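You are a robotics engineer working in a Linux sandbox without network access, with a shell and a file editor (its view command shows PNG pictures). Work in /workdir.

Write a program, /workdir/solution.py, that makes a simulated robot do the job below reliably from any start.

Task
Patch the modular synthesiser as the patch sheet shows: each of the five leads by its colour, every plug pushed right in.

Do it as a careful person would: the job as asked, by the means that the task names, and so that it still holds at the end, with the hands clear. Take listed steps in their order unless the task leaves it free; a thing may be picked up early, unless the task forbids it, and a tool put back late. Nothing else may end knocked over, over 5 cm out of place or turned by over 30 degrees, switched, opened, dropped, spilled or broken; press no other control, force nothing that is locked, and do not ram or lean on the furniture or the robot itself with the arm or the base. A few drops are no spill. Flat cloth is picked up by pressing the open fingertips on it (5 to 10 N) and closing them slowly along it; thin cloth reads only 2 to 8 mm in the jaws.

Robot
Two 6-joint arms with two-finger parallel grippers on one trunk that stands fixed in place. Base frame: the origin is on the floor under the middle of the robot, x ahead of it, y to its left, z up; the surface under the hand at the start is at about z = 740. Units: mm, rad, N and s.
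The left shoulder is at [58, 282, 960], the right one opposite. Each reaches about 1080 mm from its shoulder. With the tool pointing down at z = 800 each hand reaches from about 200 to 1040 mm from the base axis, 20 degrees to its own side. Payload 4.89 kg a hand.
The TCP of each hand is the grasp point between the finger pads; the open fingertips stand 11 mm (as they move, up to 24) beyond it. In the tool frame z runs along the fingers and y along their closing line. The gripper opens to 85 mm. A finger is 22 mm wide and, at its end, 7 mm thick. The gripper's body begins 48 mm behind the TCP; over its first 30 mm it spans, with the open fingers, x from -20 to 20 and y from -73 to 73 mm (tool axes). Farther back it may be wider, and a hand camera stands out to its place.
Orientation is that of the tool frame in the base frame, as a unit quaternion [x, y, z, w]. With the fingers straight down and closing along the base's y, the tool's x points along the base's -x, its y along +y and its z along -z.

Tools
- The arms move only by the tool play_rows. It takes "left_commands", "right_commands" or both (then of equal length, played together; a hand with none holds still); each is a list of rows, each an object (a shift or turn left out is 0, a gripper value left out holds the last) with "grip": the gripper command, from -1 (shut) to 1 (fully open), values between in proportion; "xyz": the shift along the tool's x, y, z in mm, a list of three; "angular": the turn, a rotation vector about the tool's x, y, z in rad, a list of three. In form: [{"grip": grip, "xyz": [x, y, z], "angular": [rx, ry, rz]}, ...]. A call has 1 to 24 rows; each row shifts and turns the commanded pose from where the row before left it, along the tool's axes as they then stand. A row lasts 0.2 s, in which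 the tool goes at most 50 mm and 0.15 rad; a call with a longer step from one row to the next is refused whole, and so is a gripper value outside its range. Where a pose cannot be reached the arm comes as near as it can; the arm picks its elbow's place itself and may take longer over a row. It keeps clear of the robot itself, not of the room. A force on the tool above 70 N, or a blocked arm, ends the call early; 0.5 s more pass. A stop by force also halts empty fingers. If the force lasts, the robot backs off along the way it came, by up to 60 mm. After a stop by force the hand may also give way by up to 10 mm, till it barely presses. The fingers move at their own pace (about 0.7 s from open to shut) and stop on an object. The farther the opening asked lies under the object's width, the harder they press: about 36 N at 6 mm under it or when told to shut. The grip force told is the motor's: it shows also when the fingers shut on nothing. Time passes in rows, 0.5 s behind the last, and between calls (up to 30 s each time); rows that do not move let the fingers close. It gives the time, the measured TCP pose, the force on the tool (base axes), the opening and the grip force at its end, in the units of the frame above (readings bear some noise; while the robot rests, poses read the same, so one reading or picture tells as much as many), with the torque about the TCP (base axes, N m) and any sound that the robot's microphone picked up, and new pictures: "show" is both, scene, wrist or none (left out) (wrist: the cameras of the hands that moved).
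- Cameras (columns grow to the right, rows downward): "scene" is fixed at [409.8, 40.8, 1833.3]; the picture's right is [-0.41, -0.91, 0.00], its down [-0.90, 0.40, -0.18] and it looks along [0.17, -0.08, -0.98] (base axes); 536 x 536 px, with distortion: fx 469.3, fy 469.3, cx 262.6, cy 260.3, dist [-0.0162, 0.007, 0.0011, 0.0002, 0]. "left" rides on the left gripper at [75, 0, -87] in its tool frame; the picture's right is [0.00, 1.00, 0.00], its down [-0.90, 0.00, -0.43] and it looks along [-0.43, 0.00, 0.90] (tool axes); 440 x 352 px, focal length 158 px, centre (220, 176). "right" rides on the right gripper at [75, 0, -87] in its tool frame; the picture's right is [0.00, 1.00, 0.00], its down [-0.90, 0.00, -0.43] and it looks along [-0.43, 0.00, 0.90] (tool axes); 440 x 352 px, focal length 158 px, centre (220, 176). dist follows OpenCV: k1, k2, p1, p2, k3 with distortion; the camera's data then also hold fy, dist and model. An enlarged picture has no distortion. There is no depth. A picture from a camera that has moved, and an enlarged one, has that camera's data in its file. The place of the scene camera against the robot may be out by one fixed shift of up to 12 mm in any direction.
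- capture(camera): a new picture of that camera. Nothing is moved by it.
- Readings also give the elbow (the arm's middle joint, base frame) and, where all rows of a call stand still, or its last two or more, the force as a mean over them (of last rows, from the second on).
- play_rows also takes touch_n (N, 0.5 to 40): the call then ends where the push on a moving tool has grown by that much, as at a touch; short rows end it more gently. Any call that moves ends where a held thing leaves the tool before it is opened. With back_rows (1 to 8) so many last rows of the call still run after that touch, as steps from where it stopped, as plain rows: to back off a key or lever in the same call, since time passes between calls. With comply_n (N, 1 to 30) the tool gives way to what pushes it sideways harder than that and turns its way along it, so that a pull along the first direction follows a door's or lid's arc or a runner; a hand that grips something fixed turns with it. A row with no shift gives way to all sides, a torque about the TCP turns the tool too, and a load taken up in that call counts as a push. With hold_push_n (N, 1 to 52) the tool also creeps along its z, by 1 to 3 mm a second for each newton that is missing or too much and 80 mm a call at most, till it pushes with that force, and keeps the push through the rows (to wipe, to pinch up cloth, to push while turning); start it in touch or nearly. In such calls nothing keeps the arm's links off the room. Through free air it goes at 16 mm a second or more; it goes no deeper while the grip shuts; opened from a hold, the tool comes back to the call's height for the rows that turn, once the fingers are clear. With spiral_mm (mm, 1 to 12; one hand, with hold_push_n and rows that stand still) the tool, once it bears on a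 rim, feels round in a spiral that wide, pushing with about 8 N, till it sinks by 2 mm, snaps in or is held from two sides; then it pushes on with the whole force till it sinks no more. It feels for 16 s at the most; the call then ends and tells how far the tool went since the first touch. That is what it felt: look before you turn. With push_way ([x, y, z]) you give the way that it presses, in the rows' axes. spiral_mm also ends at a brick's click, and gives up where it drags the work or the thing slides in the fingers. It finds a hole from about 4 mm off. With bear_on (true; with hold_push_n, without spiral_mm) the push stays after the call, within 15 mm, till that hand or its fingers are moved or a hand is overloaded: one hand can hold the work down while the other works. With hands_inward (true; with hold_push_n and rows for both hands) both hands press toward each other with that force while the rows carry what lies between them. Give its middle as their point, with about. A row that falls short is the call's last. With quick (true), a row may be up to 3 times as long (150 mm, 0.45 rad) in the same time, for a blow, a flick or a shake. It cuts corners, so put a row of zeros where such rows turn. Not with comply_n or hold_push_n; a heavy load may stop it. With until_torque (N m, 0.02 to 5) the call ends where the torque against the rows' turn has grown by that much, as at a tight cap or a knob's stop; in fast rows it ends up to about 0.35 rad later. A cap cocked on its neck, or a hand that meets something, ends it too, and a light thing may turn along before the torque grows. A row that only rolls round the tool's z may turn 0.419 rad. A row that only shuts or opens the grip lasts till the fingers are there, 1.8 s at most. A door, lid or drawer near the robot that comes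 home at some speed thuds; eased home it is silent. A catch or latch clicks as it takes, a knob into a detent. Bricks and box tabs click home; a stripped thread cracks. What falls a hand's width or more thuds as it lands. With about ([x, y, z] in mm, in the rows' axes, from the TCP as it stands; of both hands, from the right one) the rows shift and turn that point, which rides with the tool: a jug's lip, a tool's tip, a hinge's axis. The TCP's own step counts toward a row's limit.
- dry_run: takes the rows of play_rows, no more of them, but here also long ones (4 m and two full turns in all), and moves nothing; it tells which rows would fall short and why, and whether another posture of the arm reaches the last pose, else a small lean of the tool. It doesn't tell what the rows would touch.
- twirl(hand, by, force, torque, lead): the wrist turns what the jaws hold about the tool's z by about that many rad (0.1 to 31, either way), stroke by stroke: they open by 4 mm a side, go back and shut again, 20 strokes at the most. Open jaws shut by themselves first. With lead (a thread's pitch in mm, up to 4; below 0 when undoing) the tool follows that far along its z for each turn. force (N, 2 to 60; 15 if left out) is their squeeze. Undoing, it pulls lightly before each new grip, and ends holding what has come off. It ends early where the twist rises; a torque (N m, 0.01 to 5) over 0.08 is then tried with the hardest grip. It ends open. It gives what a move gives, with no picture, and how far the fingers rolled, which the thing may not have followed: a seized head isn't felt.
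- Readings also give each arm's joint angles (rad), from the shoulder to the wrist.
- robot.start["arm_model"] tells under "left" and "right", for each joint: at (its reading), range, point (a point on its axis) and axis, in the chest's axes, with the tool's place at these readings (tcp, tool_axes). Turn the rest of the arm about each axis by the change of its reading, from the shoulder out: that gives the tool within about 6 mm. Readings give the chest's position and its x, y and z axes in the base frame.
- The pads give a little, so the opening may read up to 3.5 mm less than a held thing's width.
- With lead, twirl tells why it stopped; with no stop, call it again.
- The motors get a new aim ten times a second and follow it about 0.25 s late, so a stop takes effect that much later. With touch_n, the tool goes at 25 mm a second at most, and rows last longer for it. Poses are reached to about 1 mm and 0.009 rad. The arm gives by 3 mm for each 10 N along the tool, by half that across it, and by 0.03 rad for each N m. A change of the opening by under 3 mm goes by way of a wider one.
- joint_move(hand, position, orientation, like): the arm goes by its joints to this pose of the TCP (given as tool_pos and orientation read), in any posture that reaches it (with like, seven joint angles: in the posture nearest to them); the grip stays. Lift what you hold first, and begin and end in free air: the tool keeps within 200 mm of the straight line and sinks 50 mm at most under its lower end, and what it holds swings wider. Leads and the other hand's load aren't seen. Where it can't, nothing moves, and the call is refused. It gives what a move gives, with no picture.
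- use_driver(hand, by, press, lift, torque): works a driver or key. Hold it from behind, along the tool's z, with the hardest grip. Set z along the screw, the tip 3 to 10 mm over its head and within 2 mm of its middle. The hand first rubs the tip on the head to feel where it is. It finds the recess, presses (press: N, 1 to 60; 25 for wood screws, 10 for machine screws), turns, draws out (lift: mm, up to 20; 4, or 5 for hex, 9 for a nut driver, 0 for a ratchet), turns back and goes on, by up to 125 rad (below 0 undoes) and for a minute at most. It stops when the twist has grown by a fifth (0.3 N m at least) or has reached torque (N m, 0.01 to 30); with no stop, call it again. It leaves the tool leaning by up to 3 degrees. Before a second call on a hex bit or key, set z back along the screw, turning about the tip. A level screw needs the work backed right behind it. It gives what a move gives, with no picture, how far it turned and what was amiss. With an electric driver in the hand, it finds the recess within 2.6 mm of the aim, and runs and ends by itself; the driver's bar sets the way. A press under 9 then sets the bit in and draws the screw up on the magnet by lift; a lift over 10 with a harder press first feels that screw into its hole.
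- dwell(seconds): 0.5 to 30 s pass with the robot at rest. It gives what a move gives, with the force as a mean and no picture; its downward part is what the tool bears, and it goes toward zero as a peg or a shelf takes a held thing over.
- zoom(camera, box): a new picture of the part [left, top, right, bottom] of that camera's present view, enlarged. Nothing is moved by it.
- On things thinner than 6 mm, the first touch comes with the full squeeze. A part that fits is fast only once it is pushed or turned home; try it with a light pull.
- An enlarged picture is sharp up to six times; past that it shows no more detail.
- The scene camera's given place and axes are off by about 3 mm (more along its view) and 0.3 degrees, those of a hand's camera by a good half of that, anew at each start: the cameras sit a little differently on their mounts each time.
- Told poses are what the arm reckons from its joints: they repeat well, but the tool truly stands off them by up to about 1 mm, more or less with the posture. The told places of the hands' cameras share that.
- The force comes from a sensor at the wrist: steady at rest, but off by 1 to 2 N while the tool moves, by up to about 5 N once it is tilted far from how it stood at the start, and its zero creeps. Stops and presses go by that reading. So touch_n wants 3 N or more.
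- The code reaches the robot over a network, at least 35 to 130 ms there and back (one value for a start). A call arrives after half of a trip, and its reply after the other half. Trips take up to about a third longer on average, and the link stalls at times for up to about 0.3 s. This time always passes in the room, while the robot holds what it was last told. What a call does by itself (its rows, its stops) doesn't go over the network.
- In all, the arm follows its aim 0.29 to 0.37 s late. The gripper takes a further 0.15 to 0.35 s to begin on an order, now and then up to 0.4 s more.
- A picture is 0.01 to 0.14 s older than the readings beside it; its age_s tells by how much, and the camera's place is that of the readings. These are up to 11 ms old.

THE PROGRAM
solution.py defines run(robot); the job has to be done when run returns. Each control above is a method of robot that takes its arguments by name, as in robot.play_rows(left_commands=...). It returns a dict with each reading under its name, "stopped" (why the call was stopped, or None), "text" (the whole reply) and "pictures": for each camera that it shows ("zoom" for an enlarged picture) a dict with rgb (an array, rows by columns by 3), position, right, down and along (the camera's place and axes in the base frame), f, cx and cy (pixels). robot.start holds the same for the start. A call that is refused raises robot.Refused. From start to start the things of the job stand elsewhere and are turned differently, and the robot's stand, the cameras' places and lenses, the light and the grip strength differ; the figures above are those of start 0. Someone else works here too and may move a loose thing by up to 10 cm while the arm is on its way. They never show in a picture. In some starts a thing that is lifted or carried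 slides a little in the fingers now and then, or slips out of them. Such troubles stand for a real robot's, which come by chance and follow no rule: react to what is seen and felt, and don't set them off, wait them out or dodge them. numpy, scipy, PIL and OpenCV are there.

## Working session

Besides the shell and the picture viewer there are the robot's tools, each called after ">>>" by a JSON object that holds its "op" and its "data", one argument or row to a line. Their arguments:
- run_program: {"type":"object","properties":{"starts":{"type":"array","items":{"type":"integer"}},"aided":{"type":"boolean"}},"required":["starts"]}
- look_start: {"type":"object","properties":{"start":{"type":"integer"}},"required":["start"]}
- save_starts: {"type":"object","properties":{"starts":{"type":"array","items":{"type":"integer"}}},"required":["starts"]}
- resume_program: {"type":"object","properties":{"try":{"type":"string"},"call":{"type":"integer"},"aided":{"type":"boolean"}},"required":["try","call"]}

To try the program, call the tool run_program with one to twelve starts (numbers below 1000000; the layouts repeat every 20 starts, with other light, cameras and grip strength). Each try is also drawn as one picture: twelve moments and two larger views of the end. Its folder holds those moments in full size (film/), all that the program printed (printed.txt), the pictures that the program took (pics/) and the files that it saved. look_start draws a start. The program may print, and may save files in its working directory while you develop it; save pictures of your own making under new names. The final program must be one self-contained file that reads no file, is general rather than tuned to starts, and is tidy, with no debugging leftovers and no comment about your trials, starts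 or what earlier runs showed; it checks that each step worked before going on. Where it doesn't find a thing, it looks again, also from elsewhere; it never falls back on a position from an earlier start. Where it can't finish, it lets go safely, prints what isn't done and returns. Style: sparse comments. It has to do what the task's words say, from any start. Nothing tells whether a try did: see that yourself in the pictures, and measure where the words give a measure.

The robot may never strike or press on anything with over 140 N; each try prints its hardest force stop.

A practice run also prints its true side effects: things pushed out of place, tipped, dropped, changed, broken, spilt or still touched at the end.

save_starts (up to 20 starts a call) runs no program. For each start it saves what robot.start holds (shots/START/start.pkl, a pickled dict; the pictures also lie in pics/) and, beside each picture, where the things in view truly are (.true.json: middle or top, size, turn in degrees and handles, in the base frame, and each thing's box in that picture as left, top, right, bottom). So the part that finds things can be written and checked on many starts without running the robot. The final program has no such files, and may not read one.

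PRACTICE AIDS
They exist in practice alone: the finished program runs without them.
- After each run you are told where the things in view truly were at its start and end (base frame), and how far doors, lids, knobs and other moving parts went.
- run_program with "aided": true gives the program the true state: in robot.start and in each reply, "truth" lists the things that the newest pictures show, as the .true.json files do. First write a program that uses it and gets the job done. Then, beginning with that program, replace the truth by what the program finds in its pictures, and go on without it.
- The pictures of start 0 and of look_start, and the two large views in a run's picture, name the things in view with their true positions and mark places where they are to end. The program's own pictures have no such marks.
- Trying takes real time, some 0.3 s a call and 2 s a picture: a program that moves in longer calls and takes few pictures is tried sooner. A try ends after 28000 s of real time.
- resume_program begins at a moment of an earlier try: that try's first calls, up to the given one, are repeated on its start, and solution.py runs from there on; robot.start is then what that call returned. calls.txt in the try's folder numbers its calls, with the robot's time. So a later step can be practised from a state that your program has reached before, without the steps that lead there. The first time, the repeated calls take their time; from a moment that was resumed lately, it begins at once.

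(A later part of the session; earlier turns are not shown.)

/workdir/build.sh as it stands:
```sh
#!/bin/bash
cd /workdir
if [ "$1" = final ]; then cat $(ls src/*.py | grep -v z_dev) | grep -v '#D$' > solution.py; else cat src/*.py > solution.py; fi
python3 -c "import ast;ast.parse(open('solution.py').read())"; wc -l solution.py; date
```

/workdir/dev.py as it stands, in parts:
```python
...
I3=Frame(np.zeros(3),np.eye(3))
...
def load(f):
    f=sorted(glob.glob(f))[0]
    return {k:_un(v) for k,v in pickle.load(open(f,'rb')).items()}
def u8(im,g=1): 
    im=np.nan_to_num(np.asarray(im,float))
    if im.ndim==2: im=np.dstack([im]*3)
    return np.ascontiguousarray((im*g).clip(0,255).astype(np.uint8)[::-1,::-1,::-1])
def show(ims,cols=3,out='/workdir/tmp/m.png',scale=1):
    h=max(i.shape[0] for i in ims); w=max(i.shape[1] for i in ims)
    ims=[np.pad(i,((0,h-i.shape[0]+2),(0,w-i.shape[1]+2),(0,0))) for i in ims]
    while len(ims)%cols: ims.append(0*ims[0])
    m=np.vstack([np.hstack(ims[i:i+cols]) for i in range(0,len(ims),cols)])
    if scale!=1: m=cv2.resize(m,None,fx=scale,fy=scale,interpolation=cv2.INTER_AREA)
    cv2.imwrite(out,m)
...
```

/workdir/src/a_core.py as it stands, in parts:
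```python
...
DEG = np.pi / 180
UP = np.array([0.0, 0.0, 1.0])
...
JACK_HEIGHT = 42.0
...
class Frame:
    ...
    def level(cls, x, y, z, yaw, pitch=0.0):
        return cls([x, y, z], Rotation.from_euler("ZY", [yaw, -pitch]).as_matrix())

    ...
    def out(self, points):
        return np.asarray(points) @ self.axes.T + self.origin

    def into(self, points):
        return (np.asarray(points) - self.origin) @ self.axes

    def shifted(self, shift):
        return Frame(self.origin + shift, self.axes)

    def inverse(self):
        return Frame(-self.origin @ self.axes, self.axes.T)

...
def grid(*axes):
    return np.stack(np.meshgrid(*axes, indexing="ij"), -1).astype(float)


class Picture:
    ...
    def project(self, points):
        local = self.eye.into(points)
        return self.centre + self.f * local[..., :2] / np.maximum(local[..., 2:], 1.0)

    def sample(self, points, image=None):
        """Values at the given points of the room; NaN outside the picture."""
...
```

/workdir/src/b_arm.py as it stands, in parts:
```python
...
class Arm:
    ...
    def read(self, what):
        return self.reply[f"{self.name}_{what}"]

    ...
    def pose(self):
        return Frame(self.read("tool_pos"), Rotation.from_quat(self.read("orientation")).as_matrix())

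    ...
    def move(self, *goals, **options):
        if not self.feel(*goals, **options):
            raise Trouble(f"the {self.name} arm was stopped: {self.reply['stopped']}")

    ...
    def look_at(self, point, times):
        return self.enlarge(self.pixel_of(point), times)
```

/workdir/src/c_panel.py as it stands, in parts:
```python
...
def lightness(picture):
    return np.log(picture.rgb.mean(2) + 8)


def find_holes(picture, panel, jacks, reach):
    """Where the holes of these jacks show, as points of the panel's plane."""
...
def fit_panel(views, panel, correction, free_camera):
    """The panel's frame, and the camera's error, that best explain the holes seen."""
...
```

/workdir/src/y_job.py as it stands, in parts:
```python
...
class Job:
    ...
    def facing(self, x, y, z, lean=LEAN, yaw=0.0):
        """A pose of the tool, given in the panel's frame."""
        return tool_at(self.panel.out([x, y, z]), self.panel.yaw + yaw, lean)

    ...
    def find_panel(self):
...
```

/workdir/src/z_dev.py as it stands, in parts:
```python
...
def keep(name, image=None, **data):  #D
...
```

View /workdir/start0/pics/000_scene.png

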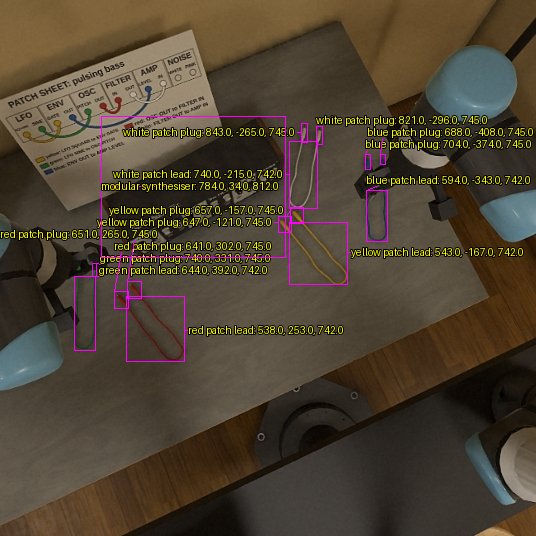

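```bash
cd /workdir && cat > tmp/v1.py <<'E'
exec(open('dev.py').read())
ims=[]
for f in ['runs/008_start3/k005*pkl','runs/008_start3/k007*pkl','runs/008_start3/k008*pkl','runs/008_start3/k011*pkl','runs/008_start3/k013*pkl','runs/008_start3/k014*pkl','runs/008_start0/k035*pkl','runs/008_start0/k037*pkl','runs/008_start0/k038*pkl']:
    d=load(f); p=d['picture']; im=p.rgb.copy()
    for x in (14,0,-24,-34):
        u,v=p.project(d['plug'].out([x,0,0])); cv2.circle(im,(int(u),int(v)),2,(255,0,255),-1)
    ims.append(u8(im))
show(ims,3)
E
python3 tmp/v1.py; grep -h -e fit_panel runs/008*/log.txt | grep -v '0\.  *0\.  *0\. ' | grep ', ' | cut -c1-200; grep -h END runs/008*/log.txt
```

```text
[16 21s/19] fit_panel [-3.31  0.43  0.75  0.19  1.55 -0.81  0.58  0.11 -0.25  0.  ] rms 0.1 [8, 8, 8, 8, 6]
[226 267s/546] fit_panel [-1.12  2.86 -0.14  0.46  1.85 -0.62  1.38 -0.01  0.12 -0.03] rms 0.05 [4, 3, 4, 5, 3]
[16 19s/16] fit_panel [-1.92 -0.23  0.8   0.08 -0.7   0.02 -0.42  0.12  0.06 -0.08] rms 0.11 [8, 8, 8, 8, 6]
[279 312s/645] fit_panel [-3.73 -0.16  0.85 -0.42 -0.1  -1.43 -1.3  -0.19 -0.08  0.1 ] rms 0.09 [4, 3, 4, 5, 3]
[16 20s/17] fit_panel [-0.85 -0.85 -0.19 -0.04 -0.91 -0.43 -0.22 -0.    0.08  0.01] rms 0.09 [8, 8, 8, 8, 6]
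[164 183s/335] fit_panel [-2.3   2.43 -0.01  0.01  0.33 -0.84 -1.21 -0.01  0.28 -0.06] rms 0.11 [5, 4, 5, 5, 3]
[16 20s/18] fit_panel [-4.02 -1.63  1.17 -0.29  1.35 -0.13 -3.93 -0.02 -0.39  0.  ] rms 0.18 [8, 7, 8, 8, 6]
[373 428s/897] END [] [('y', 1.6, 2.0, -0.1), ('y', 0.6, 0.0, -0.1), ('g', 1.5, 1.1, -0.1), ('g', 1.6, 4.1, -0.1), ('b', 2.7, 8.0, -0.1), ('b', 1.6, 3.0, -0.1), ('r', 2.7, 6.0, -0.1), ('r', 1.6, 5.0, -0.1), ('w', 2.7, 9.0, -0.1), ('w', 2.6, 7.1, -0.1)]
[448 484s/964] END [] [('y', 0.4, 2.0, -0.7), ('y', -0.4, 0.0, -0.7), ('g', 0.0, 1.0, -0.7), ('g', 0.2, 4.0, -0.7), ('b', 0.8, 8.0, -0.7), ('b', -0.2, 3.0, -0.7), ('r', 1.0, 6.0, -0.7), ('r', 0.6, 5.0, -0.7), ('w', 1.2, 9.0, -0.7), ('w', 0.4, 7.0, -0.7)]
[426 438s/872] END ['yellow'] [('y', 0.5, -0.0, 0.1), ('y', -208.4, 4.3, -35.9), ('g', 0.6, 4.0, 0.1), ('g', 0.7, 0.9, 0.1), ('b', 0.3, 3.0, 0.1), ('b', 0.7, 8.0, 0.1), ('r', 0.1, 6.0, 0.1), ('w', 0.4, 6.9, 0.1), ('w', -0.1, 8.9, 0.1)]
[157 120s/212] END ['yellow', 'green', 'blue', 'red', 'white'] [('y', 96.0, 14.5, -38.1), ('y', 102.6, 15.7, -38.1), ('g', -7.9, 0.6, -38.1), ('g', 4.3, 4.1, -1.1), ('b', 6.0, 18.3, -38.1), ('b', -23.0, 19.1, -38.1), ('r', 79.6, -2.1, -38.1), ('w', 15.1, 15.0, -37.1), ('w', 31.0, 16.2, -38.1)]
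```

View /workdir/tmp/m.png

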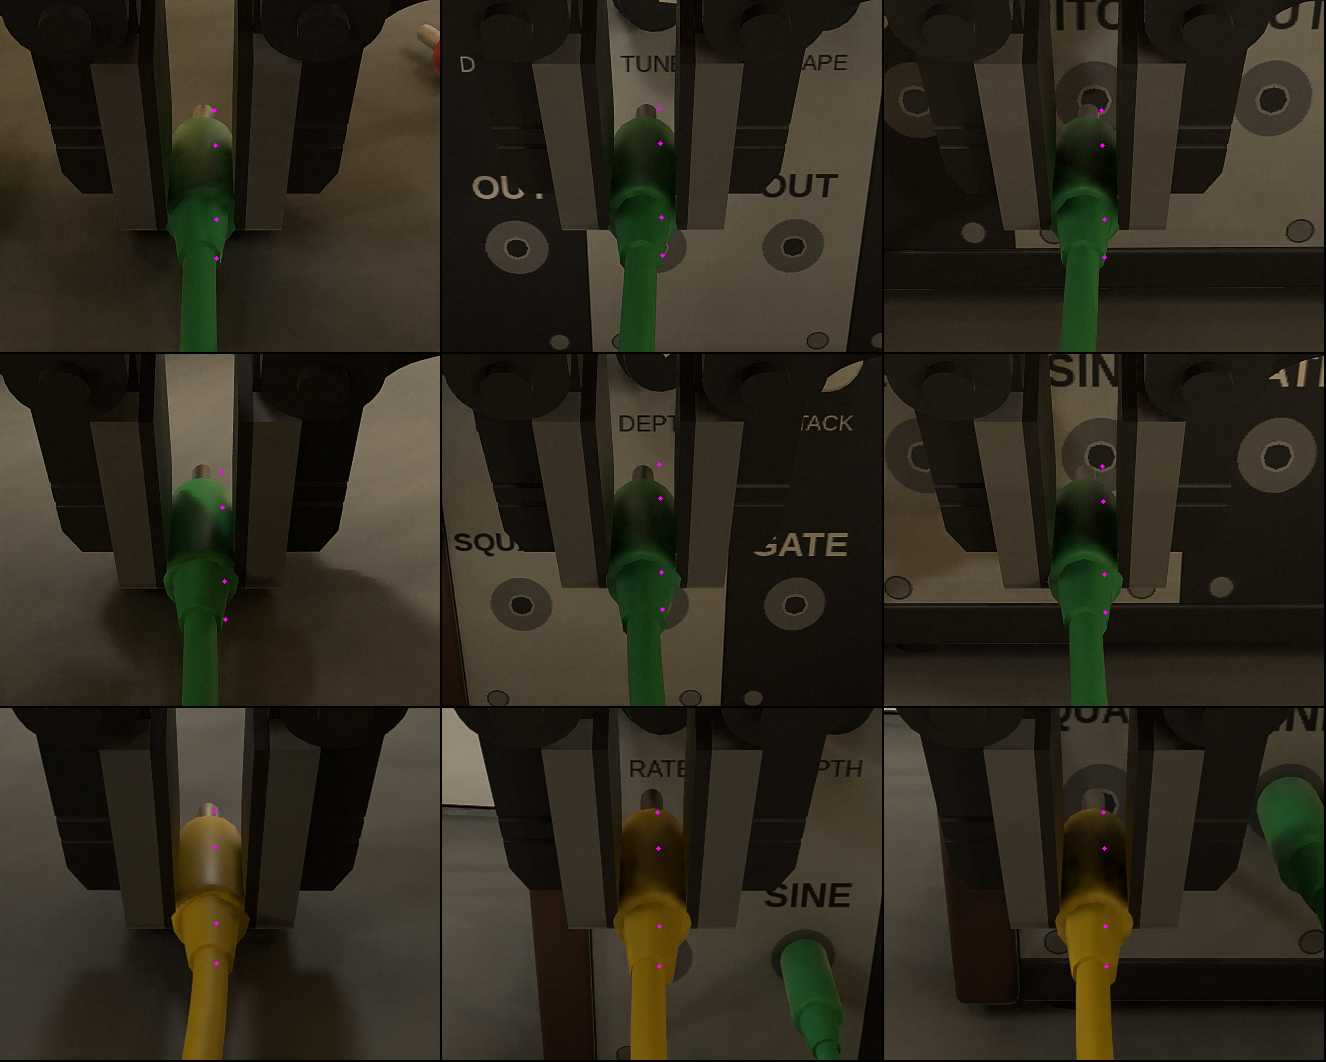

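```bash
cd /workdir && cat > tmp/v2.py <<'E'
exec(open('dev.py').read())
ims=[]
for s in range(0,20,2):
  for h in ('left','right'):
    st=pickle.load(open(f'shots/{s}/start.pkl','rb')); p=Picture(st['pictures'][h],I3)
    tool=Frame(st[h+'_tool_pos'],Rotation.from_quat(st[h+'_orientation']).as_matrix())
    m=tool.inverse()@p.told
    print(s,h,m.origin.round(1),m.axes[:,2].round(3),m.axes[:,0].round(3),round(p.f,1),p.centre,st[h+'_finger_gap'])
    c=p.project(tool.out([0,0,-8])); k=p.f/158
    M=np.array([[k/1.6,0,c[0]-100*k],[0,k/1.6,c[1]-55*k]])
    ims.append(u8(cv2.warpAffine(p.rgb,M,(320,176),flags=cv2.INTER_CUBIC|cv2.WARP_INVERSE_MAP),1.5))
show(ims,4)
E
python3 tmp/v2.py
```

```text
0 left [ 74.6   0.  -88.4] [-0.429  0.001  0.903] [ 0.     1.    -0.001] 158.1 [220. 176.] 85.2
0 right [ 75.3   0.4 -87.7] [-0.43   0.001  0.903] [-0.     1.    -0.001] 158.1 [220. 176.] 85.2
2 left [ 75.    0.7 -87.8] [-0.431  0.001  0.902] [ 0.     1.    -0.001] 158.1 [220. 176.] 85.2
2 right [ 75.3   0.  -87.8] [-0.431  0.     0.903] [-0.     1.    -0.001] 158.1 [220. 176.] 85.2
4 left [ 75.9   0.  -88.2] [-0.429 -0.     0.903] [-0.001  1.     0.   ] 158.1 [220. 176.] 85.1
4 right [ 74.5  -0.3 -87.6] [-0.429 -0.001  0.903] [-0.002  1.     0.   ] 158.1 [220. 176.] 85.1
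6 left [ 74.8  -0.9 -87.9] [-0.428 -0.     0.904] [0.    1.    0.001] 158.1 [220. 176.] 85.1
6 right [ 74.9   0.3 -87.9] [-0.429 -0.001  0.903] [-0.     1.     0.001] 158.1 [220. 176.] 85.1
8 left [ 74.3  -0.5 -87.9] [-0.43   0.001  0.903] [ 0.     1.    -0.001] 158.1 [220. 176.] 85.3
8 right [ 74.7   0.4 -87.7] [-0.43   0.     0.903] [-0.001  1.    -0.   ] 158.1 [220. 176.] 85.3
10 left [ 75.7  -0.1 -88. ] [-0.431 -0.001  0.902] [0.001 1.    0.002] 158.1 [220. 176.] 85.2
10 right [ 74.5  -0.1 -87.6] [-0.43  -0.001  0.903] [-0.     1.     0.001] 158.1 [220. 176.] 85.2
12 left [ 75.2   0.7 -88. ] [-0.43   0.     0.903] [ 0.  1. -0.] 158.1 [220. 176.] 85.2
12 right [ 75.3  -0.4 -87.9] [-0.431 -0.     0.902] [-0.001  1.    -0.   ] 158.1 [220. 176.] 85.2
14 left [ 74.7  -0.6 -88. ] [-0.431  0.001  0.902] [-0.001  1.    -0.002] 158.1 [220. 176.] 85.1
14 right [ 74.9   0.5 -87.8] [-0.432  0.     0.902] [-0.001  1.    -0.001] 158.1 [220. 176.] 85.1
16 left [ 75.5   0.5 -88.1] [-0.431  0.001  0.902] [ 0.     1.    -0.001] 158.1 [220. 176.] 85.2
16 right [ 75.4  -0.5 -87.5] [-0.431 -0.001  0.902] [-0.001  1.     0.   ] 158.1 [220. 176.] 85.2
18 left [ 74.3   0.1 -88.1] [-0.429  0.001  0.903] [ 0.001  1.    -0.   ] 158.1 [220. 176.] 85.1
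18 right [ 75.5   0.3 -88.1] [-0.429  0.     0.903] [-0.  1. -0.] 158.1 [220. 176.] 85.1
```

View /workdir/tmp/m.png

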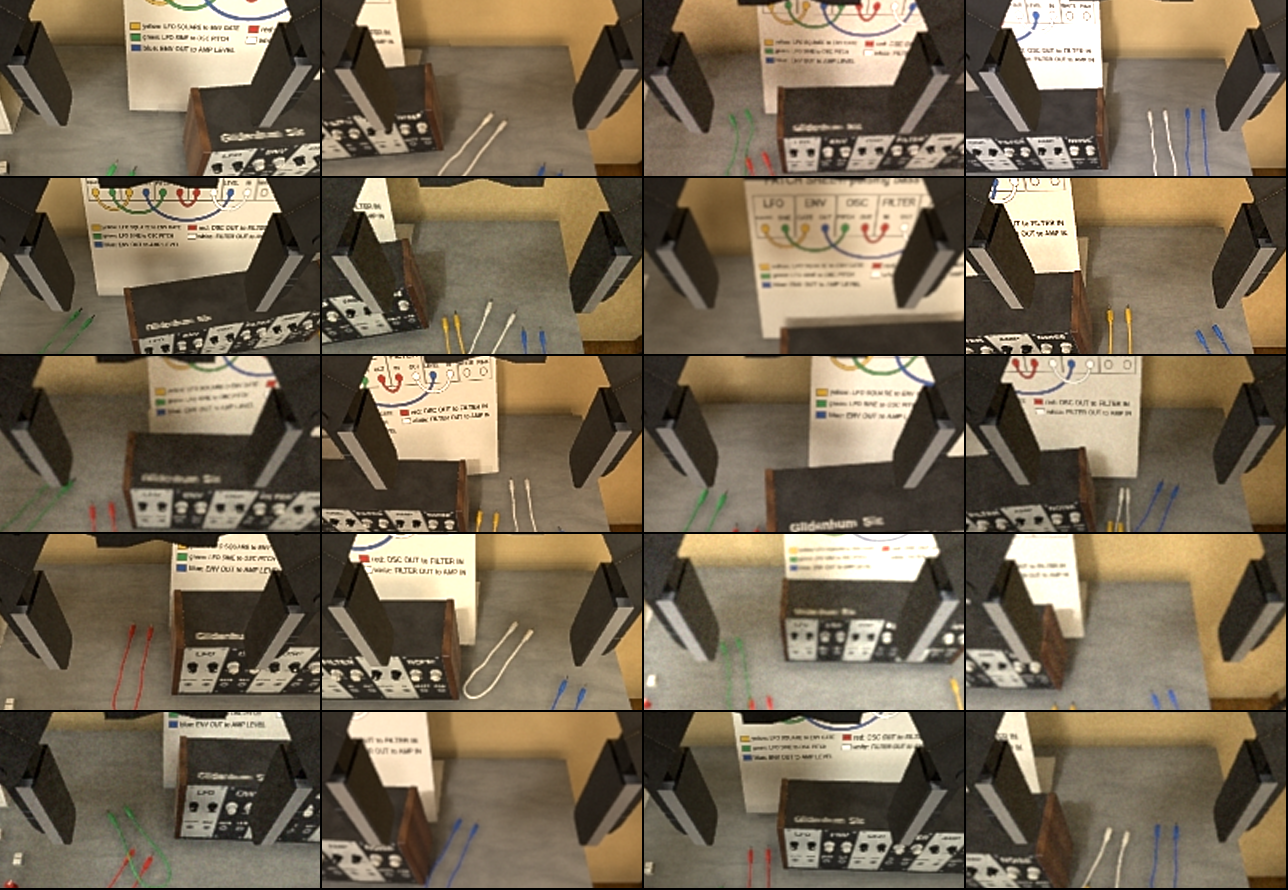

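```bash
cd /workdir && cat src/a_core.py src/b_arm.py src/c_panel.py src/d_leads.py src/y_job.py > solution.py && cat >> solution.py <<'E'

def run(robot):
    job = Job(robot)
    job.idle.move(job.idle.rest)
    for _ in range(2):
        arm = job.arm
        job.find_panel()
        arm.move(job.facing(-170, 0, 110, 0), gap=85, settle=1)
        picture = arm.look_at(arm.pose.out([0, 0, -8]), 2.3)
        keep("fingers", picture.rgb, picture=picture, tool=arm.pose, aim=arm.aim, gap=arm.gap, arm=arm.name)
        pics, tools = [], []
        for x, y, z, lean, yaw in ((-100, 0, 170, 45, 0), (-95, 115, 140, 30, -35), (-95, 0, 155, 12, 0),
                                   (-95, -115, 140, 30, 35), (-90, 0, 130, 55, 0), (-70, -90, 110, 30, 0), (-70, 90, 110, 30, 0)):
            arm.move(job.facing(x, y, z, lean * DEG, yaw * DEG), settle=1)
            pics.append(arm.look_at(job.panel.out([0, y / 2 if yaw else y, JACK_HEIGHT]), 2.5)); tools.append(arm.pose)
        keep("cal", pics[-1].rgb, pics=pics, tools=tools, panel=job.panel, arm=arm.name)
        arm.move(arm.aim.shifted(UP * 150), arm.rest)
        job.arm, job.idle = job.idle, job.arm
E
cat src/z_dev.py >> solution.py
```

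```text
(no output)
```

>>> {"op": "run_program", "data": {
  "starts": [0,3,6,8,14,16],
  "aided": true
}}

```text
start 0: the program ran to its end; ended at 57 s after 39 calls; force stops 0; side effects: none; picture: runs/009_start0/film.png
truly, at the start (base frame, mm): yellow patch lead middle [543.0, -167.0, 742.0]; yellow patch plug middle [647.0, -121.0, 745.0], turned 104.0 degrees; yellow patch plug middle [657.0, -157.0, 745.0], turned 104.0 degrees; green patch lead middle [644.0, 392.0, 742.0]; green patch plug middle [754.0, 366.0, 745.0], turned 68.0 degrees; green patch plug middle [740.0, 331.0, 745.0], turned 68.0 degrees; blue patch lead middle [594.0, -343.0, 742.0]; blue patch plug middle [704.0, -374.0, 745.0], turned 65.0 degrees; blue patch plug middle [688.0, -408.0, 745.0], turned 65.0 degrees; red patch lead middle [538.0, 253.0, 742.0]; red patch plug middle [641.0, 302.0, 745.0], turned 106.0 degrees; red patch plug middle [651.0, 265.0, 745.0], turned 106.0 degrees; white patch lead middle [740.0, -215.0, 742.0]; white patch plug middle [843.0, -265.0, 745.0], turned 54.0 degrees; white patch plug middle [821.0, -296.0, 745.0], turned 54.0 degrees; modular synthesiser middle [784.0, 34.0, 812.0], turned -84.0 degrees
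truly, at the end (base frame, mm): yellow patch lead middle [543.0, -167.0, 742.0]; yellow patch plug middle [647.0, -121.0, 745.0], turned 104.0 degrees; yellow patch plug middle [657.0, -157.0, 745.0], turned 104.0 degrees; green patch lead middle [644.0, 392.0, 742.0]; green patch plug middle [754.0, 366.0, 745.0], turned 68.0 degrees; green patch plug middle [740.0, 331.0, 745.0], turned 68.0 degrees; blue patch lead middle [594.0, -343.0, 742.0]; blue patch plug middle [704.0, -374.0, 745.0], turned 65.0 degrees; blue patch plug middle [688.0, -408.0, 745.0], turned 65.0 degrees; red patch lead middle [538.0, 253.0, 742.0]; red patch plug middle [641.0, 302.0, 745.0], turned 106.0 degrees; red patch plug middle [651.0, 265.0, 745.0], turned 106.0 degrees; white patch lead middle [740.0, -215.0, 742.0]; white patch plug middle [843.0, -265.0, 745.0], turned 54.0 degrees; white patch plug middle [821.0, -296.0, 745.0], turned 54.0 degrees

start 3: the program ran to its end; ended at 54 s after 39 calls; force stops 0; side effects: none; picture: runs/009_start3/film.png
truly, at the start (base frame, mm): yellow patch lead middle [615.0, -141.0, 742.0]; yellow patch plug middle [714.0, -133.0, 745.0], turned 109.0 degrees; yellow patch plug middle [727.0, -169.0, 745.0], turned 109.0 degrees; green patch lead middle [520.0, 536.0, 742.0]; green patch plug middle [627.0, 496.0, 745.0], turned 60.0 degrees; green patch plug middle [608.0, 463.0, 745.0], turned 60.0 degrees; blue patch lead middle [539.0, -216.0, 745.0]; blue patch plug middle [645.0, -261.0, 745.0], turned 58.0 degrees; blue patch plug middle [621.0, -292.0, 745.0], turned 56.0 degrees; red patch lead middle [507.0, 407.0, 742.0]; red patch plug middle [611.0, 362.0, 745.0], turned 76.0 degrees; white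 patch lead middle [554.0, -241.0, 743.0]; white patch plug middle [637.0, -162.0, 746.0], turned 122.0 degrees; white patch plug middle [659.0, -196.0, 745.0], turned 124.0 degrees; modular synthesiser middle [632.0, 129.0, 812.0], turned -80.0 degrees
truly, at the end (base frame, mm): yellow patch lead middle [615.0, -141.0, 742.0]; yellow patch plug middle [714.0, -133.0, 745.0], turned 109.0 degrees; yellow patch plug middle [727.0, -169.0, 745.0], turned 109.0 degrees; green patch lead middle [520.0, 536.0, 742.0]; green patch plug middle [627.0, 496.0, 745.0], turned 60.0 degrees; green patch plug middle [608.0, 463.0, 745.0], turned 60.0 degrees; blue patch lead middle [539.0, -216.0, 745.0]; blue patch plug middle [645.0, -261.0, 745.0], turned 58.0 degrees; blue patch plug middle [621.0, -292.0, 745.0], turned 56.0 degrees; red patch lead middle [507.0, 407.0, 742.0]; red patch plug middle [620.0, 399.0, 745.0], turned 76.0 degrees; red patch plug middle [611.0, 362.0, 745.0], turned 76.0 degrees; white patch lead middle [554.0, -241.0, 743.0]; white patch plug middle [637.0, -162.0, 746.0], turned 122.0 degrees; white patch plug middle [659.0, -196.0, 745.0], turned 124.0 degrees; red mixer knob middle [490.0, 665.0, 749.0], turned -156.0 degrees

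start 6: the program ran to its end; ended at 52 s after 39 calls; force stops 0; side effects: none; picture: runs/009_start6/film.png
truly, at the start (base frame, mm): yellow patch lead middle [609.0, -226.0, 742.0]; yellow patch plug middle [720.0, -205.0, 745.0], turned 94.0 degrees; yellow patch plug middle [723.0, -243.0, 745.0], turned 94.0 degrees; green patch lead middle [443.0, 398.0, 742.0]; green patch plug middle [554.0, 373.0, 745.0], turned 67.0 degrees; green patch plug middle [539.0, 337.0, 745.0], turned 67.0 degrees; blue patch lead middle [573.0, -442.0, 742.0]; blue patch plug middle [672.0, -386.0, 745.0], turned 110.0 degrees; blue patch plug middle [685.0, -422.0, 745.0], turned 110.0 degrees; red patch lead middle [583.0, 297.0, 742.0]; red patch plug middle [698.0, 297.0, 745.0], turned 78.0 degrees; red patch plug middle [690.0, 260.0, 745.0], turned 78.0 degrees; white patch lead middle [432.0, -293.0, 742.0]; white patch plug middle [539.0, -255.0, 745.0], turned 100.0 degrees; white patch plug middle [546.0, -292.0, 745.0], turned 100.0 degrees; modular synthesiser middle [646.0, 24.0, 812.0], turned -87.0 degrees
truly, at the end (base frame, mm): yellow patch lead middle [609.0, -226.0, 742.0]; yellow patch plug middle [720.0, -205.0, 745.0], turned 94.0 degrees; yellow patch plug middle [723.0, -243.0, 745.0], turned 94.0 degrees; green patch lead middle [443.0, 398.0, 742.0]; green patch plug middle [554.0, 373.0, 745.0], turned 67.0 degrees; green patch plug middle [539.0, 337.0, 745.0], turned 67.0 degrees; blue patch lead middle [573.0, -442.0, 742.0]; blue patch plug middle [672.0, -386.0, 745.0], turned 110.0 degrees; blue patch plug middle [685.0, -422.0, 745.0], turned 110.0 degrees; red patch lead middle [583.0, 297.0, 742.0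]; red patch plug middle [698.0, 297.0, 745.0], turned 78.0 degrees; red patch plug middle [690.0, 260.0, 745.0], turned 78.0 degrees; white patch lead middle [432.0, -293.0, 742.0]; white patch plug middle [539.0, -255.0, 745.0], turned 100.0 degrees; white patch plug middle [546.0, -292.0, 745.0], turned 100.0 degrees; red mixer knob middle [490.0, 565.0, 749.0], turned -156.0 degrees

start 8: the program ran to its end; ended at 53 s after 39 calls; force stops 0; side effects: none; picture: runs/009_start8/film.png
truly, at the start (base frame, mm): yellow patch lead middle [600.0, -202.0, 742.0]; yellow patch plug middle [714.0, -198.0, 745.0], turned 82.0 degrees; yellow patch plug middle [709.0, -235.0, 745.0], turned 82.0 degrees; green patch lead middle [673.0, 432.0, 742.0]; green patch plug middle [777.0, 387.0, 745.0], turned 57.0 degrees; blue patch lead middle [552.0, -402.0, 742.0]; blue patch plug middle [651.0, -346.0, 745.0], turned 110.0 degrees; blue patch plug middle [664.0, -381.0, 745.0], turned 110.0 degrees; red patch lead middle [590.0, 259.0, 742.0]; red patch plug middle [697.0, 298.0, 745.0], turned 100.0 degrees; red patch plug middle [704.0, 261.0, 745.0], turned 100.0 degrees; white patch lead middle [689.0, -299.0, 742.0]; white patch plug middle [800.0, -275.0, 745.0], turned 93.0 degrees; white patch plug middle [802.0, -313.0, 745.0], turned 93.0 degrees; modular synthesiser middle [705.0, 23.0, 812.0], turned -91.0 degrees
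truly, at the end (base frame, mm): yellow patch lead middle [600.0, -202.0, 742.0]; yellow patch plug middle [714.0, -198.0, 745.0], turned 82.0 degrees; yellow patch plug middle [709.0, -235.0, 745.0], turned 82.0 degrees; green patch lead middle [673.0, 432.0, 742.0]; blue patch lead middle [552.0, -402.0, 742.0]; blue patch plug middle [651.0, -346.0, 745.0], turned 110.0 degrees; blue patch plug middle [664.0, -381.0, 745.0], turned 110.0 degrees; red patch lead middle [590.0, 259.0, 742.0]; red patch plug middle [697.0, 298.0, 745.0], turned 100.0 degrees; red patch plug middle [704.0, 261.0, 745.0], turned 100.0 degrees; white patch lead middle [689.0, -299.0, 742.0]; white patch plug middle [800.0, -275.0, 745.0], turned 93.0 degrees; white patch plug middle [802.0, -313.0, 745.0], turned 93.0 degrees; red mixer knob middle [540.0, 565.0, 749.0], turned -156.0 degrees

start 14: the program ran to its end; ended at 53 s after 39 calls; force stops 0; side effects: none; picture: runs/009_start14/film.png
truly, at the start (base frame, mm): yellow patch lead middle [582.0, -83.0, 742.0]; yellow patch plug middle [694.0, -61.0, 745.0], turned 92.0 degrees; yellow patch plug middle [695.0, -99.0, 745.0], turned 92.0 degrees; green patch lead middle [699.0, 422.0, 742.0]; green patch plug middle [800.0, 469.0, 745.0], turned 111.0 degrees; blue patch lead middle [621.0, -320.0, 742.0]; blue patch plug middle [724.0, -272.0, 745.0], turned 106.0 degrees; blue patch plug middle [735.0, -308.0, 745.0], turned 106.0 degrees; red patch lead middle [539.0, 342.0, 742.0]; red patch plug middle [644.0, 385.0, 745.0], turned 103.0 degrees; red patch plug middle [652.0, 348.0, 745.0], turned 103.0 degrees; white patch lead middle [544.0, -239.0, 742.0]; white patch plug middle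 [631.0, -166.0, 745.0], turned 120.0 degrees; white patch plug middle [650.0, -199.0, 745.0], turned 120.0 degrees
truly, at the end (base frame, mm): yellow patch lead middle [582.0, -83.0, 742.0]; yellow patch plug middle [694.0, -61.0, 745.0], turned 92.0 degrees; yellow patch plug middle [695.0, -99.0, 745.0], turned 92.0 degrees; green patch lead middle [699.0, 422.0, 742.0]; green patch plug middle [800.0, 469.0, 745.0], turned 111.0 degrees; blue patch lead middle [621.0, -320.0, 742.0]; blue patch plug middle [724.0, -272.0, 745.0], turned 106.0 degrees; blue patch plug middle [735.0, -308.0, 745.0], turned 106.0 degrees; red patch lead middle [539.0, 342.0, 742.0]; red patch plug middle [644.0, 385.0, 745.0], turned 103.0 degrees; red patch plug middle [652.0, 348.0, 745.0], turned 103.0 degrees; white patch lead middle [544.0, -239.0, 742.0]; white patch plug middle [631.0, -166.0, 745.0], turned 120.0 degrees; white patch plug middle [650.0, -199.0, 745.0], turned 120.0 degrees

start 16: the program ran to its end; ended at 58 s after 39 calls; force stops 0; side effects: none; picture: runs/009_start16/film.png
truly, at the start (base frame, mm): yellow patch lead middle [548.0, -138.0, 742.0]; yellow patch plug middle [653.0, -95.0, 745.0], turned 103.0 degrees; yellow patch plug middle [662.0, -132.0, 745.0], turned 103.0 degrees; green patch lead middle [715.0, 328.0, 745.0]; green patch plug middle [804.0, 397.0, 745.0], turned 119.0 degrees; green patch plug middle [822.0, 364.0, 745.0], turned 119.0 degrees; blue patch lead middle [771.0, -155.0, 742.0]; red patch lead middle [606.0, 385.0, 742.0]; red patch plug middle [715.0, 353.0, 745.0], turned 64.0 degrees; red patch plug middle [698.0, 319.0, 745.0], turned 64.0 degrees; white patch lead middle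 [573.0, -254.0, 742.0]; white patch plug middle [685.0, -235.0, 745.0], turned 90.0 degrees; white patch plug middle [685.0, -273.0, 745.0], turned 90.0 degrees; blue mixer knob middle [590.0, 562.0, 749.0], turned -147.0 degrees; red mixer knob middle [645.0, 562.0, 749.0], turned -112.0 degrees; modular synthesiser middle [794.0, 73.0, 812.0], turned -92.0 degrees
truly, at the end (base frame, mm): yellow patch lead middle [548.0, -138.0, 742.0]; yellow patch plug middle [653.0, -95.0, 745.0], turned 103.0 degrees; yellow patch plug middle [662.0, -132.0, 745.0], turned 103.0 degrees; green patch lead middle [715.0, 328.0, 745.0]; green patch plug middle [804.0, 397.0, 745.0], turned 119.0 degrees; green patch plug middle [822.0, 364.0, 745.0], turned 119.0 degrees; blue patch lead middle [771.0, -155.0, 742.0]; blue patch plug middle [883.0, -177.0, 745.0], turned 70.0 degrees; blue patch plug middle [870.0, -212.0, 745.0], turned 70.0 degrees; red patch lead middle [606.0, 385.0, 742.0]; red patch plug middle [698.0, 319.0, 745.0], turned 64.0 degrees; white patch lead middle [573.0, -254.0, 742.0]; white patch plug middle [685.0, -235.0, 745.0], turned 90.0 degrees; white patch plug middle [685.0, -273.0, 745.0], turned 90.0 degrees
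```

```bash
cd /workdir && ./build.sh && cat > tmp/v3.py <<'E'
exec(open('dev.py').read())
ims=[]
for f in sorted(glob.glob('runs/009_*/k*fingers.pkl'))[:9]:
    d=load(f); p=d['picture']; im=p.rgb.copy()*1.3; g=d['gap']/2
    print(f,(d['tool'].inverse()@p.told).origin.round(2),(d['aim'].inverse()@p.told).origin.round(2),(d['aim'].inverse()@d['tool']).origin.round(2))
    for s in (1,-1):
      for q in ((11,g,11),(-11,g,11),(11,g+7.5,11),(11,g+7.5,-26.5),(11,g,-26.5),(-11,g,-26.5)):
        u,v=p.project(d['tool'].out(np.array(q)*[1,s,1])); cv2.circle(im,(int(u),int(v)),1,(255,0,255),-1)
    ims.append(u8(im)[40:300])
show(ims,3)
E
python3 tmp/v3.py
```

```text
980 solution.py
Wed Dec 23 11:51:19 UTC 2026
runs/009_start0/k002_fingers.pkl [ 74.36  -0.53 -88.07] [ 74.78  -0.56 -87.8 ] [0.59 0.34 0.4 ]
runs/009_start0/k005_fingers.pkl [ 75.59   0.71 -87.79] [ 75.49   0.13 -87.5 ] [ 0.25 -0.5   0.6 ]
runs/009_start14/k002_fingers.pkl [ 74.87  -0.69 -87.95] [ 74.71  -1.03 -87.9 ] [ 0.02 -0.01  0.2 ]
runs/009_start14/k005_fingers.pkl [ 75.4    0.52 -88.05] [ 74.55   0.09 -87.5 ] [-0.68 -0.69  0.7 ]
runs/009_start16/k002_fingers.pkl [ 75.57   0.68 -88.  ] [ 75.63   0.67 -88.2 ] [ 0.06  0.36 -0.2 ]
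runs/009_start16/k005_fingers.pkl [ 75.24  -0.68 -88.1 ] [ 75.06  -0.51 -87.8 ] [-0.18 -0.12  0.3 ]
runs/009_start3/k002_fingers.pkl [ 75.84   0.09 -88.24] [ 76.06  -0.25 -88.2 ] [ 0.06 -0.69 -0.1 ]
runs/009_start3/k005_fingers.pkl [ 74.85  -0.44 -87.94] [ 74.71  -0.7  -87.7 ] [-0.29 -0.45  0.1 ]
runs/009_start6/k002_fingers.pkl [ 75.2  -0.8 -88.1] [ 75.67  -0.73 -88.  ] [0.83 0.08 0.4 ]
```

View /workdir/tmp/m.png

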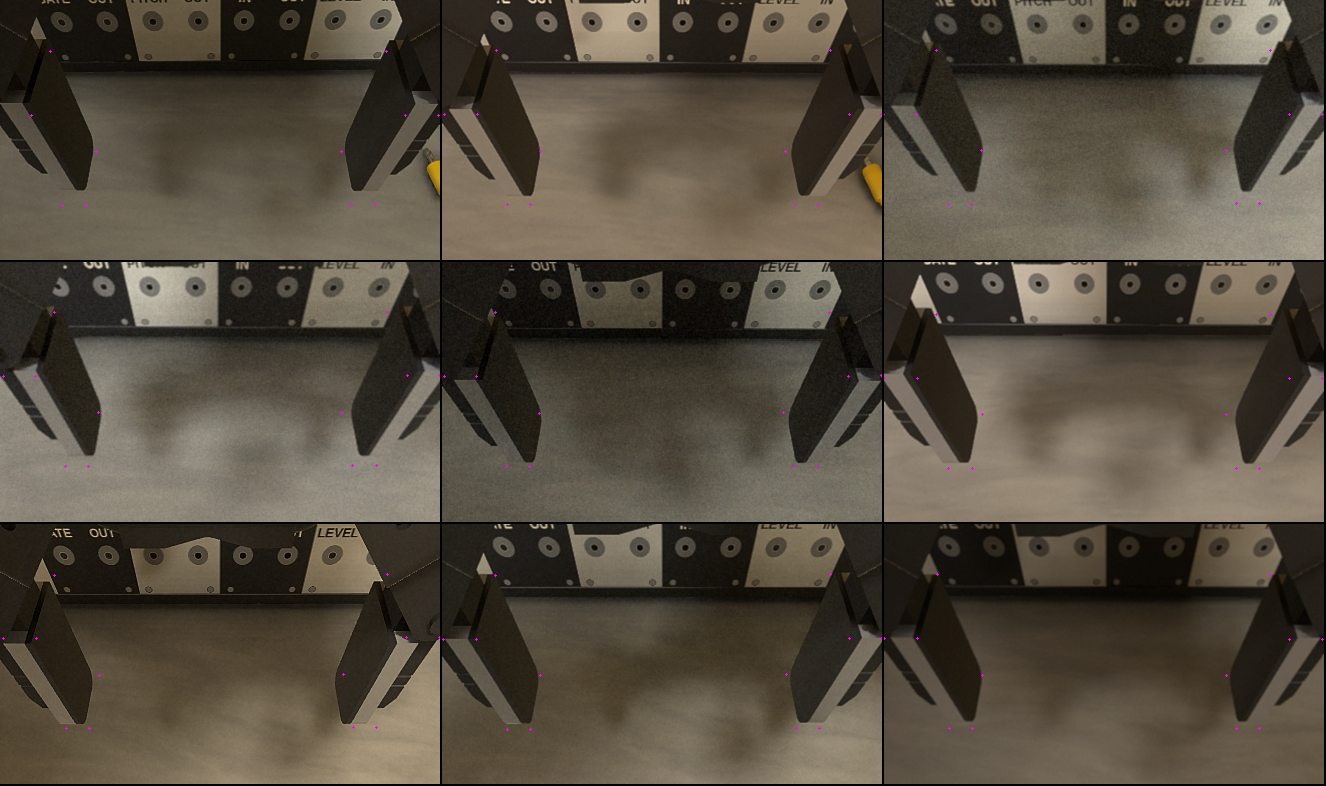

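```bash
cd /workdir && cat > tmp/f1.py <<'E'
exec(open('dev.py').read())
from scipy.optimize import minimize
data=[]
for f in sorted(glob.glob('runs/009_*/k*fingers.pkl')):
    d=load(f); data.append((f,d['picture'],d['tool'],cv2.GaussianBlur(lightness(d['picture']),(0,0),1.0)))
def model(P):
    yA,zB,yC,zD,zE,yF=P
    E=[((-11,yA,-18),(-11,yA,3),(0,-1,0)),((-6,42.6,zB),(8,42.6,zB),(0,-1,0)),((11,yC,-25),(11,yC,4),(0,1,0)),
       ((11,43,zD),(11,44.6,zD),(0.8,0,0.6)),((11,46.5,zE),(11,49.5,zE),(0.7,0,0.7)),((11,yF,-25),(11,yF,-3),(0,-1,0))]
    pts=np.array([np.linspace(a,b,12)*[1,s,1] for a,b,n in E for s in (1,-1)]); nr=np.array([[np.array(n)*[1,s,1]] for a,b,n in E for s in (1,-1)])
    return pts,nr
def con(p,tool,im,pts,nr,sh,band):
    q=pts+sh[:,None,None]
    return np.nan_to_num(p.sample(tool.out(q+band*nr),im)-p.sample(tool.out(q-band*nr),im)).mean(2)
def fit(p,tool,im,pts,nr):
    best=np.zeros(3); st=np.arange(-5,6)
    for size in (1.2,0.35,0.1):
        sh=best+grid(st,st,st).reshape(-1,3)*size
        c=con(p,tool,im,pts,nr,sh,0.2+size); best=sh[c.mean(1).argmax()]
    return best,c[c.mean(1).argmax()]
if __name__=='__main__':
  P=np.array([42.6,8.5,45.2,8.5,-28,51])
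  for it in range(4):
    pts,nr=model(P); S=np.array([fit(p,t,im,pts,nr)[0] for _,p,t,im in data])
    for k in range(6):
        ds=np.arange(-2,2.01,0.05); sc=[]
        for dd in ds:
            Q=P.copy(); Q[k]+=dd; pts,nr=model(Q)
            sc.append(sum(con(p,t,im,pts[2*k:2*k+2],nr[2*k:2*k+2],s[None],0.3).mean() for (_,p,t,im),s in zip(data,S)))
        P[k]+=ds[np.argmax(sc)]
    print(P.round(2),S.mean(0).round(2))
  pts,nr=model(P)
  for f,p,t,im in data:
    s,c=fit(p,t,im,pts,nr); print(f,s.round(2),c.round(2))
  A=[]
  for s in range(20):
    for h in ('left','right'):
      st=pickle.load(open(f'shots/{s}/start.pkl','rb')); p=Picture(st['pictures'][h],I3)
      tool=Frame(st[h+'_tool_pos'],Rotation.from_quat(st[h+'_orientation']).as_matrix())
      sh,c=fit(p,tool,lightness(p),pts,nr); A.append(sh)
      if s in (0,3,6,8,14,16): print(s,h,sh.round(2),c.mean().round(2))
  print(np.median(A,0),np.mean(A,0),np.std(A,0))
E
time python3 tmp/f1.py
```

```text
[ 43.75   8.65  45.5    8.3  -26.75  50.85] [-2.1  -0.2   1.36]
[ 43.7    8.75  45.5    8.3  -26.8   50.85] [-2.08 -0.21  1.3 ]
[ 43.7    8.8   45.5    8.3  -26.75  50.85] [-2.06 -0.22  1.28]
[ 43.7    8.8   45.5    8.3  -26.75  50.85] [-2.05 -0.21  1.25]
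runs/009_start0/k002_fingers.pkl [-3.6  -0.1  -0.25] [0.47 0.46 0.63 0.41 0.55 0.54 0.66 0.58 0.61 0.18 0.56 0.61]
runs/009_start0/k005_fingers.pkl [-1.95 -0.95  0.25] [0.56 0.34 0.59 0.41 0.54 0.54 0.64 0.57 0.47 0.21 0.59 0.49]
runs/009_start14/k002_fingers.pkl [-3.05 -1.35  0.15] [0.26 0.42 0.51 0.49 0.43 0.43 0.45 0.58 0.32 0.3  0.48 0.43]
runs/009_start14/k005_fingers.pkl [-2.55 -1.95  0.45] [0.53 0.22 0.58 0.53 0.45 0.47 0.57 0.62 0.4  0.24 0.52 0.36]
runs/009_start16/k002_fingers.pkl [-1.45 -1.2   2.65] [0.38 0.55 0.51 0.55 0.54 0.55 0.5  0.65 0.59 0.27 0.56 0.58]
runs/009_start16/k005_fingers.pkl [ 1.05 -0.75 -2.15] [0.6  0.3  0.62 0.48 0.48 0.5  0.66 0.48 0.34 0.11 0.48 0.39]
runs/009_start3/k002_fingers.pkl [-2.9   2.55  4.55] [0.31 0.44 0.42 0.32 0.52 0.59 0.44 0.59 0.59 0.33 0.6  0.61]
runs/009_start3/k005_fingers.pkl [-0.85 -0.35  0.55] [0.41 0.15 0.34 0.24 0.48 0.52 0.36 0.64 0.43 0.29 0.55 0.5 ]
runs/009_start6/k002_fingers.pkl [-2.2  -0.35  1.7 ] [0.37 0.4  0.46 0.31 0.42 0.44 0.48 0.52 0.28 0.29 0.51 0.49]
runs/009_start6/k005_fingers.pkl [-1.2  1.3  0.2] [0.64 0.16 0.73 0.33 0.52 0.6  0.73 0.68 0.32 0.28 0.53 0.6 ]
runs/009_start8/k002_fingers.pkl [-3.6  1.1  3.7] [0.31 0.49 0.47 0.4  0.45 0.45 0.53 0.53 0.31 0.34 0.49 0.51]
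runs/009_start8/k005_fingers.pkl [-2.3  -0.45  3.2 ] [0.62 0.23 0.63 0.51 0.58 0.57 0.63 0.65 0.44 0.4  0.64 0.58]
0 left [-3.15  0.2  -0.45] 0.52
0 right [-1.95 -1.3   0.25] 0.39
3 left [-3.    2.15  4.65] 0.6
3 right [-0.65 -0.6   0.25] 0.45
6 left [-2.4 -0.7  0.9] 0.3
6 right [-1.15  1.3  -0.05] 0.74
8 left [-3.3   1.2   3.25] 0.27
8 right [-2.5 -0.6  3.2] 0.51
14 left [-3.05 -1.3  -0.3 ] 0.24
14 right [-2.6 -2.3  0.3] 0.34
16 left [-1.5  -1.1   2.35] 0.44
16 right [ 1.55 -0.85 -2.  ] 0.37
[-1.625 -0.3    1.1  ] [-1.68625 -0.22375  1.2825 ] [1.21521539 1.00871128 1.79309614]
real	0m15.455s
user	0m12.346s
sys	0m2.434s
```

```bash
cd /workdir && cat > tmp/f2.py <<'E'
exec(open('tmp/f1.py').read().split("if __name__")[0])
pts,nr=model([43.7,8.8,45.5,8.3,-26.75,50.85]); pts=pts+[-1.7,0,1.25]
for f,p,t,im in data:
    s,c=fit(p,t,im,pts,nr)
    corr=Frame(-(s@t.axes.T)@p.told.axes,np.eye(3))
    d=load(f.replace('k002_fingers','k003_cal').replace('k005_fingers','k006_cal'))
    tr=[x for x in d['truth'] if 'modular' in x['name']]
    if not tr:
        tr=[x for x in load(f.replace('k002_fingers','k001_wide').replace('k005_fingers','k004_wide'))['truth'] if 'modular' in x['name']]
    tr=tr[0]; T=Frame.level(*tr['centre'][:2],740,(tr['yaw']+90)*DEG)@Frame.level(-50.2,0,0,0)
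    views=[(q,find_holes(q,d['panel'],range(12),10)) for q in d['pics']]
    def rel(P): return np.r_[T.into(P.origin),(P.yaw-T.yaw)/DEG].round(1)
    print(f[9:17],d['arm'],'finger',corr.origin.round(1))
    P,c=fit_panel(views[:5],d['panel'],I3,True); print('   free  ',rel(P),c.origin.round(1),(Rotation.from_matrix(c.axes).as_rotvec()/DEG).round(2))
    P,c=fit_panel(views,d['panel'],corr,False); print('   finger',rel(P),' each:',*[rel(fit_panel([v],P,corr,False)[0])[:3] for v in views])
E
time python3 tmp/f2.py
```

```text
start0/k left finger [ 0.1 -2.3  0.6]
   free   [ 0.1 -0.5  1.  -0.4] [ 0.4 -0.9  0.4] [ 0.03 -0.09 -0.08]
   finger [-0.2 -0.4 -0.3 -0.4]  each: [-0.1 -0.1 -0.3] [-0.1 -0.3 -0.4] [-0.8 -0.2  0.2] [-0.7 -1.   0. ] [ 0.1 -0.5 -0.3] [ 0.1 -0.4 -0.2] [-0.9 -0.4  0.1]
start0/k right finger [ 0.9 -0.7  0.8]
   free   [-0.3  0.8  0.4 -0.2] [ 2.3 -0.8  0.7] [-0.07  0.07 -0.04]
   finger [-0.4 -0.8  0.2 -0.2]  each: [-0.5 -0.8  0.3] [-0.9 -0.8 -0.1] [-0.4 -0.9  0.1] [ 0.8 -0.4  0.2] [-0.4 -0.6  0.4] [-0.3 -0.8  0.2] [-0.4 -0.7  0.1]
start14/ left finger [ 1.4 -1.7  0.4]
   free   [ 1.1  0.2  0.4 -0.4] [ 1.3 -1.4  0.6] [0.09 0.04 0.  ]
   finger [ 1.1  0.   0.5 -0.4]  each: [1.  0.  0.5] [1.1 0.  0.5] [1.1 0.2 0.7] [ 0.9 -0.2  0.8] [1.1 0.1 0.5] [ 0.9 -0.   0.6] [ 0.9 -0.   0.7]
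start14/ right finger [ 1.9 -1.1  0.4]
   free   [ 1.2  1.7  0.6 -0.5] [ 4.2 -0.7  0.4] [ 0.17 -0.09  0.04]
   finger [ 1.3 -0.2  0.7 -0.4]  each: [ 1.5 -0.2  0.6] [0.5 0.  0.8] [ 1.3 -0.1  0.9] [2.  0.1 1.3] [ 1.5 -0.3  0.7] [ 1.6 -0.3  0.4] [ 1.1 -0.2  0.7]
start16/ left finger [ 1.2  0.8 -1.2]
   free   [ 0.   1.7  0.3 -0.3] [ 2.   0.  -0.9] [-0.05  0.03 -0.13]
   finger [ 0.1  0.7  0.9 -0.3]  each: [0.1 0.7 0.8] [-0.2  0.5  0.3] [0.3 0.7 1. ] [0.3 0.7 1.2] [0.2 1.1 0.9] [0.9 0.6 1. ] [-0.5  0.6  1. ]
start16/ right finger [0.7 1.  4.2]
   free   [ 0.4 -0.8  1.2 -0.2] [-0.2  0.5  4.2] [-0.41 -0.15 -0.16]
   finger [ 0.1  0.9 -0.1 -0.4]  each: [-0.5  1.2 -0. ] [ 1.5  0.5 -0.7] [-0.1  0.7 -0.1] [-1.   0.1 -0.1] [-0.1  0.9  0.7] [0.3 0.9 0.1] [-0.2  0.8  0.2]
start3/k left finger [-2.5  0.3 -3.5]
   free   [ 0.7  2.5  0.7 -0.1] [ 1.3 -0.3 -3.9] [ 0.01 -0.38  0.01]
   finger [1.  0.4 1.3 0.1]  each: [1.3 0.4 1.4] [ 1.2 -0.   0.2] [1.6 0.6 0.6] [1.5 0.7 1.9] [1.  0.2 1.4] [1.5 0.5 1.1] [0.7 0.4 1. ]
start3/k right finger [0.3 0.5 1. ]
   free   [ 1.6 -0.4  1.3 -0.2] [2.4 1.2 1. ] [-0.09 -0.21  0.05]
   finger [ 1.3 -1.6  0.2 -0.1]  each: [ 1.  -1.7  0.3] [ 1.3 -1.5  0. ] [ 0.8 -1.2  0.5] [ 1.4 -1.9  0.8] [ 1.3 -1.8  0.5] [ 1.  -1.4  0.4] [ 0.9 -2.   0.6]
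start6/k left finger [ 0.4 -0.3 -0.6]
   free   [-0.1 -0.1 -0.2  0. ] [-0.6 -0.1 -0.9] [ 0.02  0.01 -0.07]
   finger [-0.1  0.9 -0.2 -0.1]  each: [ 0.2  1.  -0.3] [ 0.6  0.4 -0.4] [-0.2  0.8 -0.2] [-0.3  0.8 -0.4] [ 0.2  0.8 -0.3] [ 0.6  1.2 -0.4] [-0.2  0.7 -0.3]
start6/k right finger [-1.3  0.   1.3]
   free   [ 0.3 -0.3  0.8  0. ] [-2.4  0.4  1.6] [0.1  0.24 0.01]
   finger [ 0.2 -0.2  0.8 -0.1]  each: [ 0.2 -0.1  0.8] [-0.4  0.1  1.5] [ 0.  -0.3  1. ] [ 0.8 -0.1  0.6] [-0.1 -0.1  0.7] [-0.1 -0.3  0.8] [ 0.2 -0.1  0.9]
start8/k left finger [-1.1 -0.7 -3. ]
   free   [ 0.9  2.3  1.  -0.3] [ 1.3 -0.  -2.8] [ 0.04 -0.38 -0.02]
   finger [ 0.7  1.5  0.5 -0.2]  each: [0.5 1.6 0.5] [1.  1.5 0.1] [0.4 1.8 0.8] [-0.2  0.8  1.6] [0.7 1.2 0.6] [0.8 1.4 0.6] [0.2 1.4 0.4]
start8/k right finger [ 0.5  0.3 -2. ]
   free   [ 0.1  1.   0.9 -0.4] [ 1.7  0.8 -1.7] [-0.02 -0.02  0.12]
   finger [-0.2 -0.2  0.4 -0.2]  each: [-0.4 -0.2  0.5] [-1.1  0.5  0.8] [-0.6 -0.1  0.7] [0.6 0.  0.3] [-0.4 -0.5  0.4] [-0.6 -0.   0.6] [-0.3 -0.1  0.7]
real	0m7.839s
user	0m6.801s
sys	0m0.452s
```

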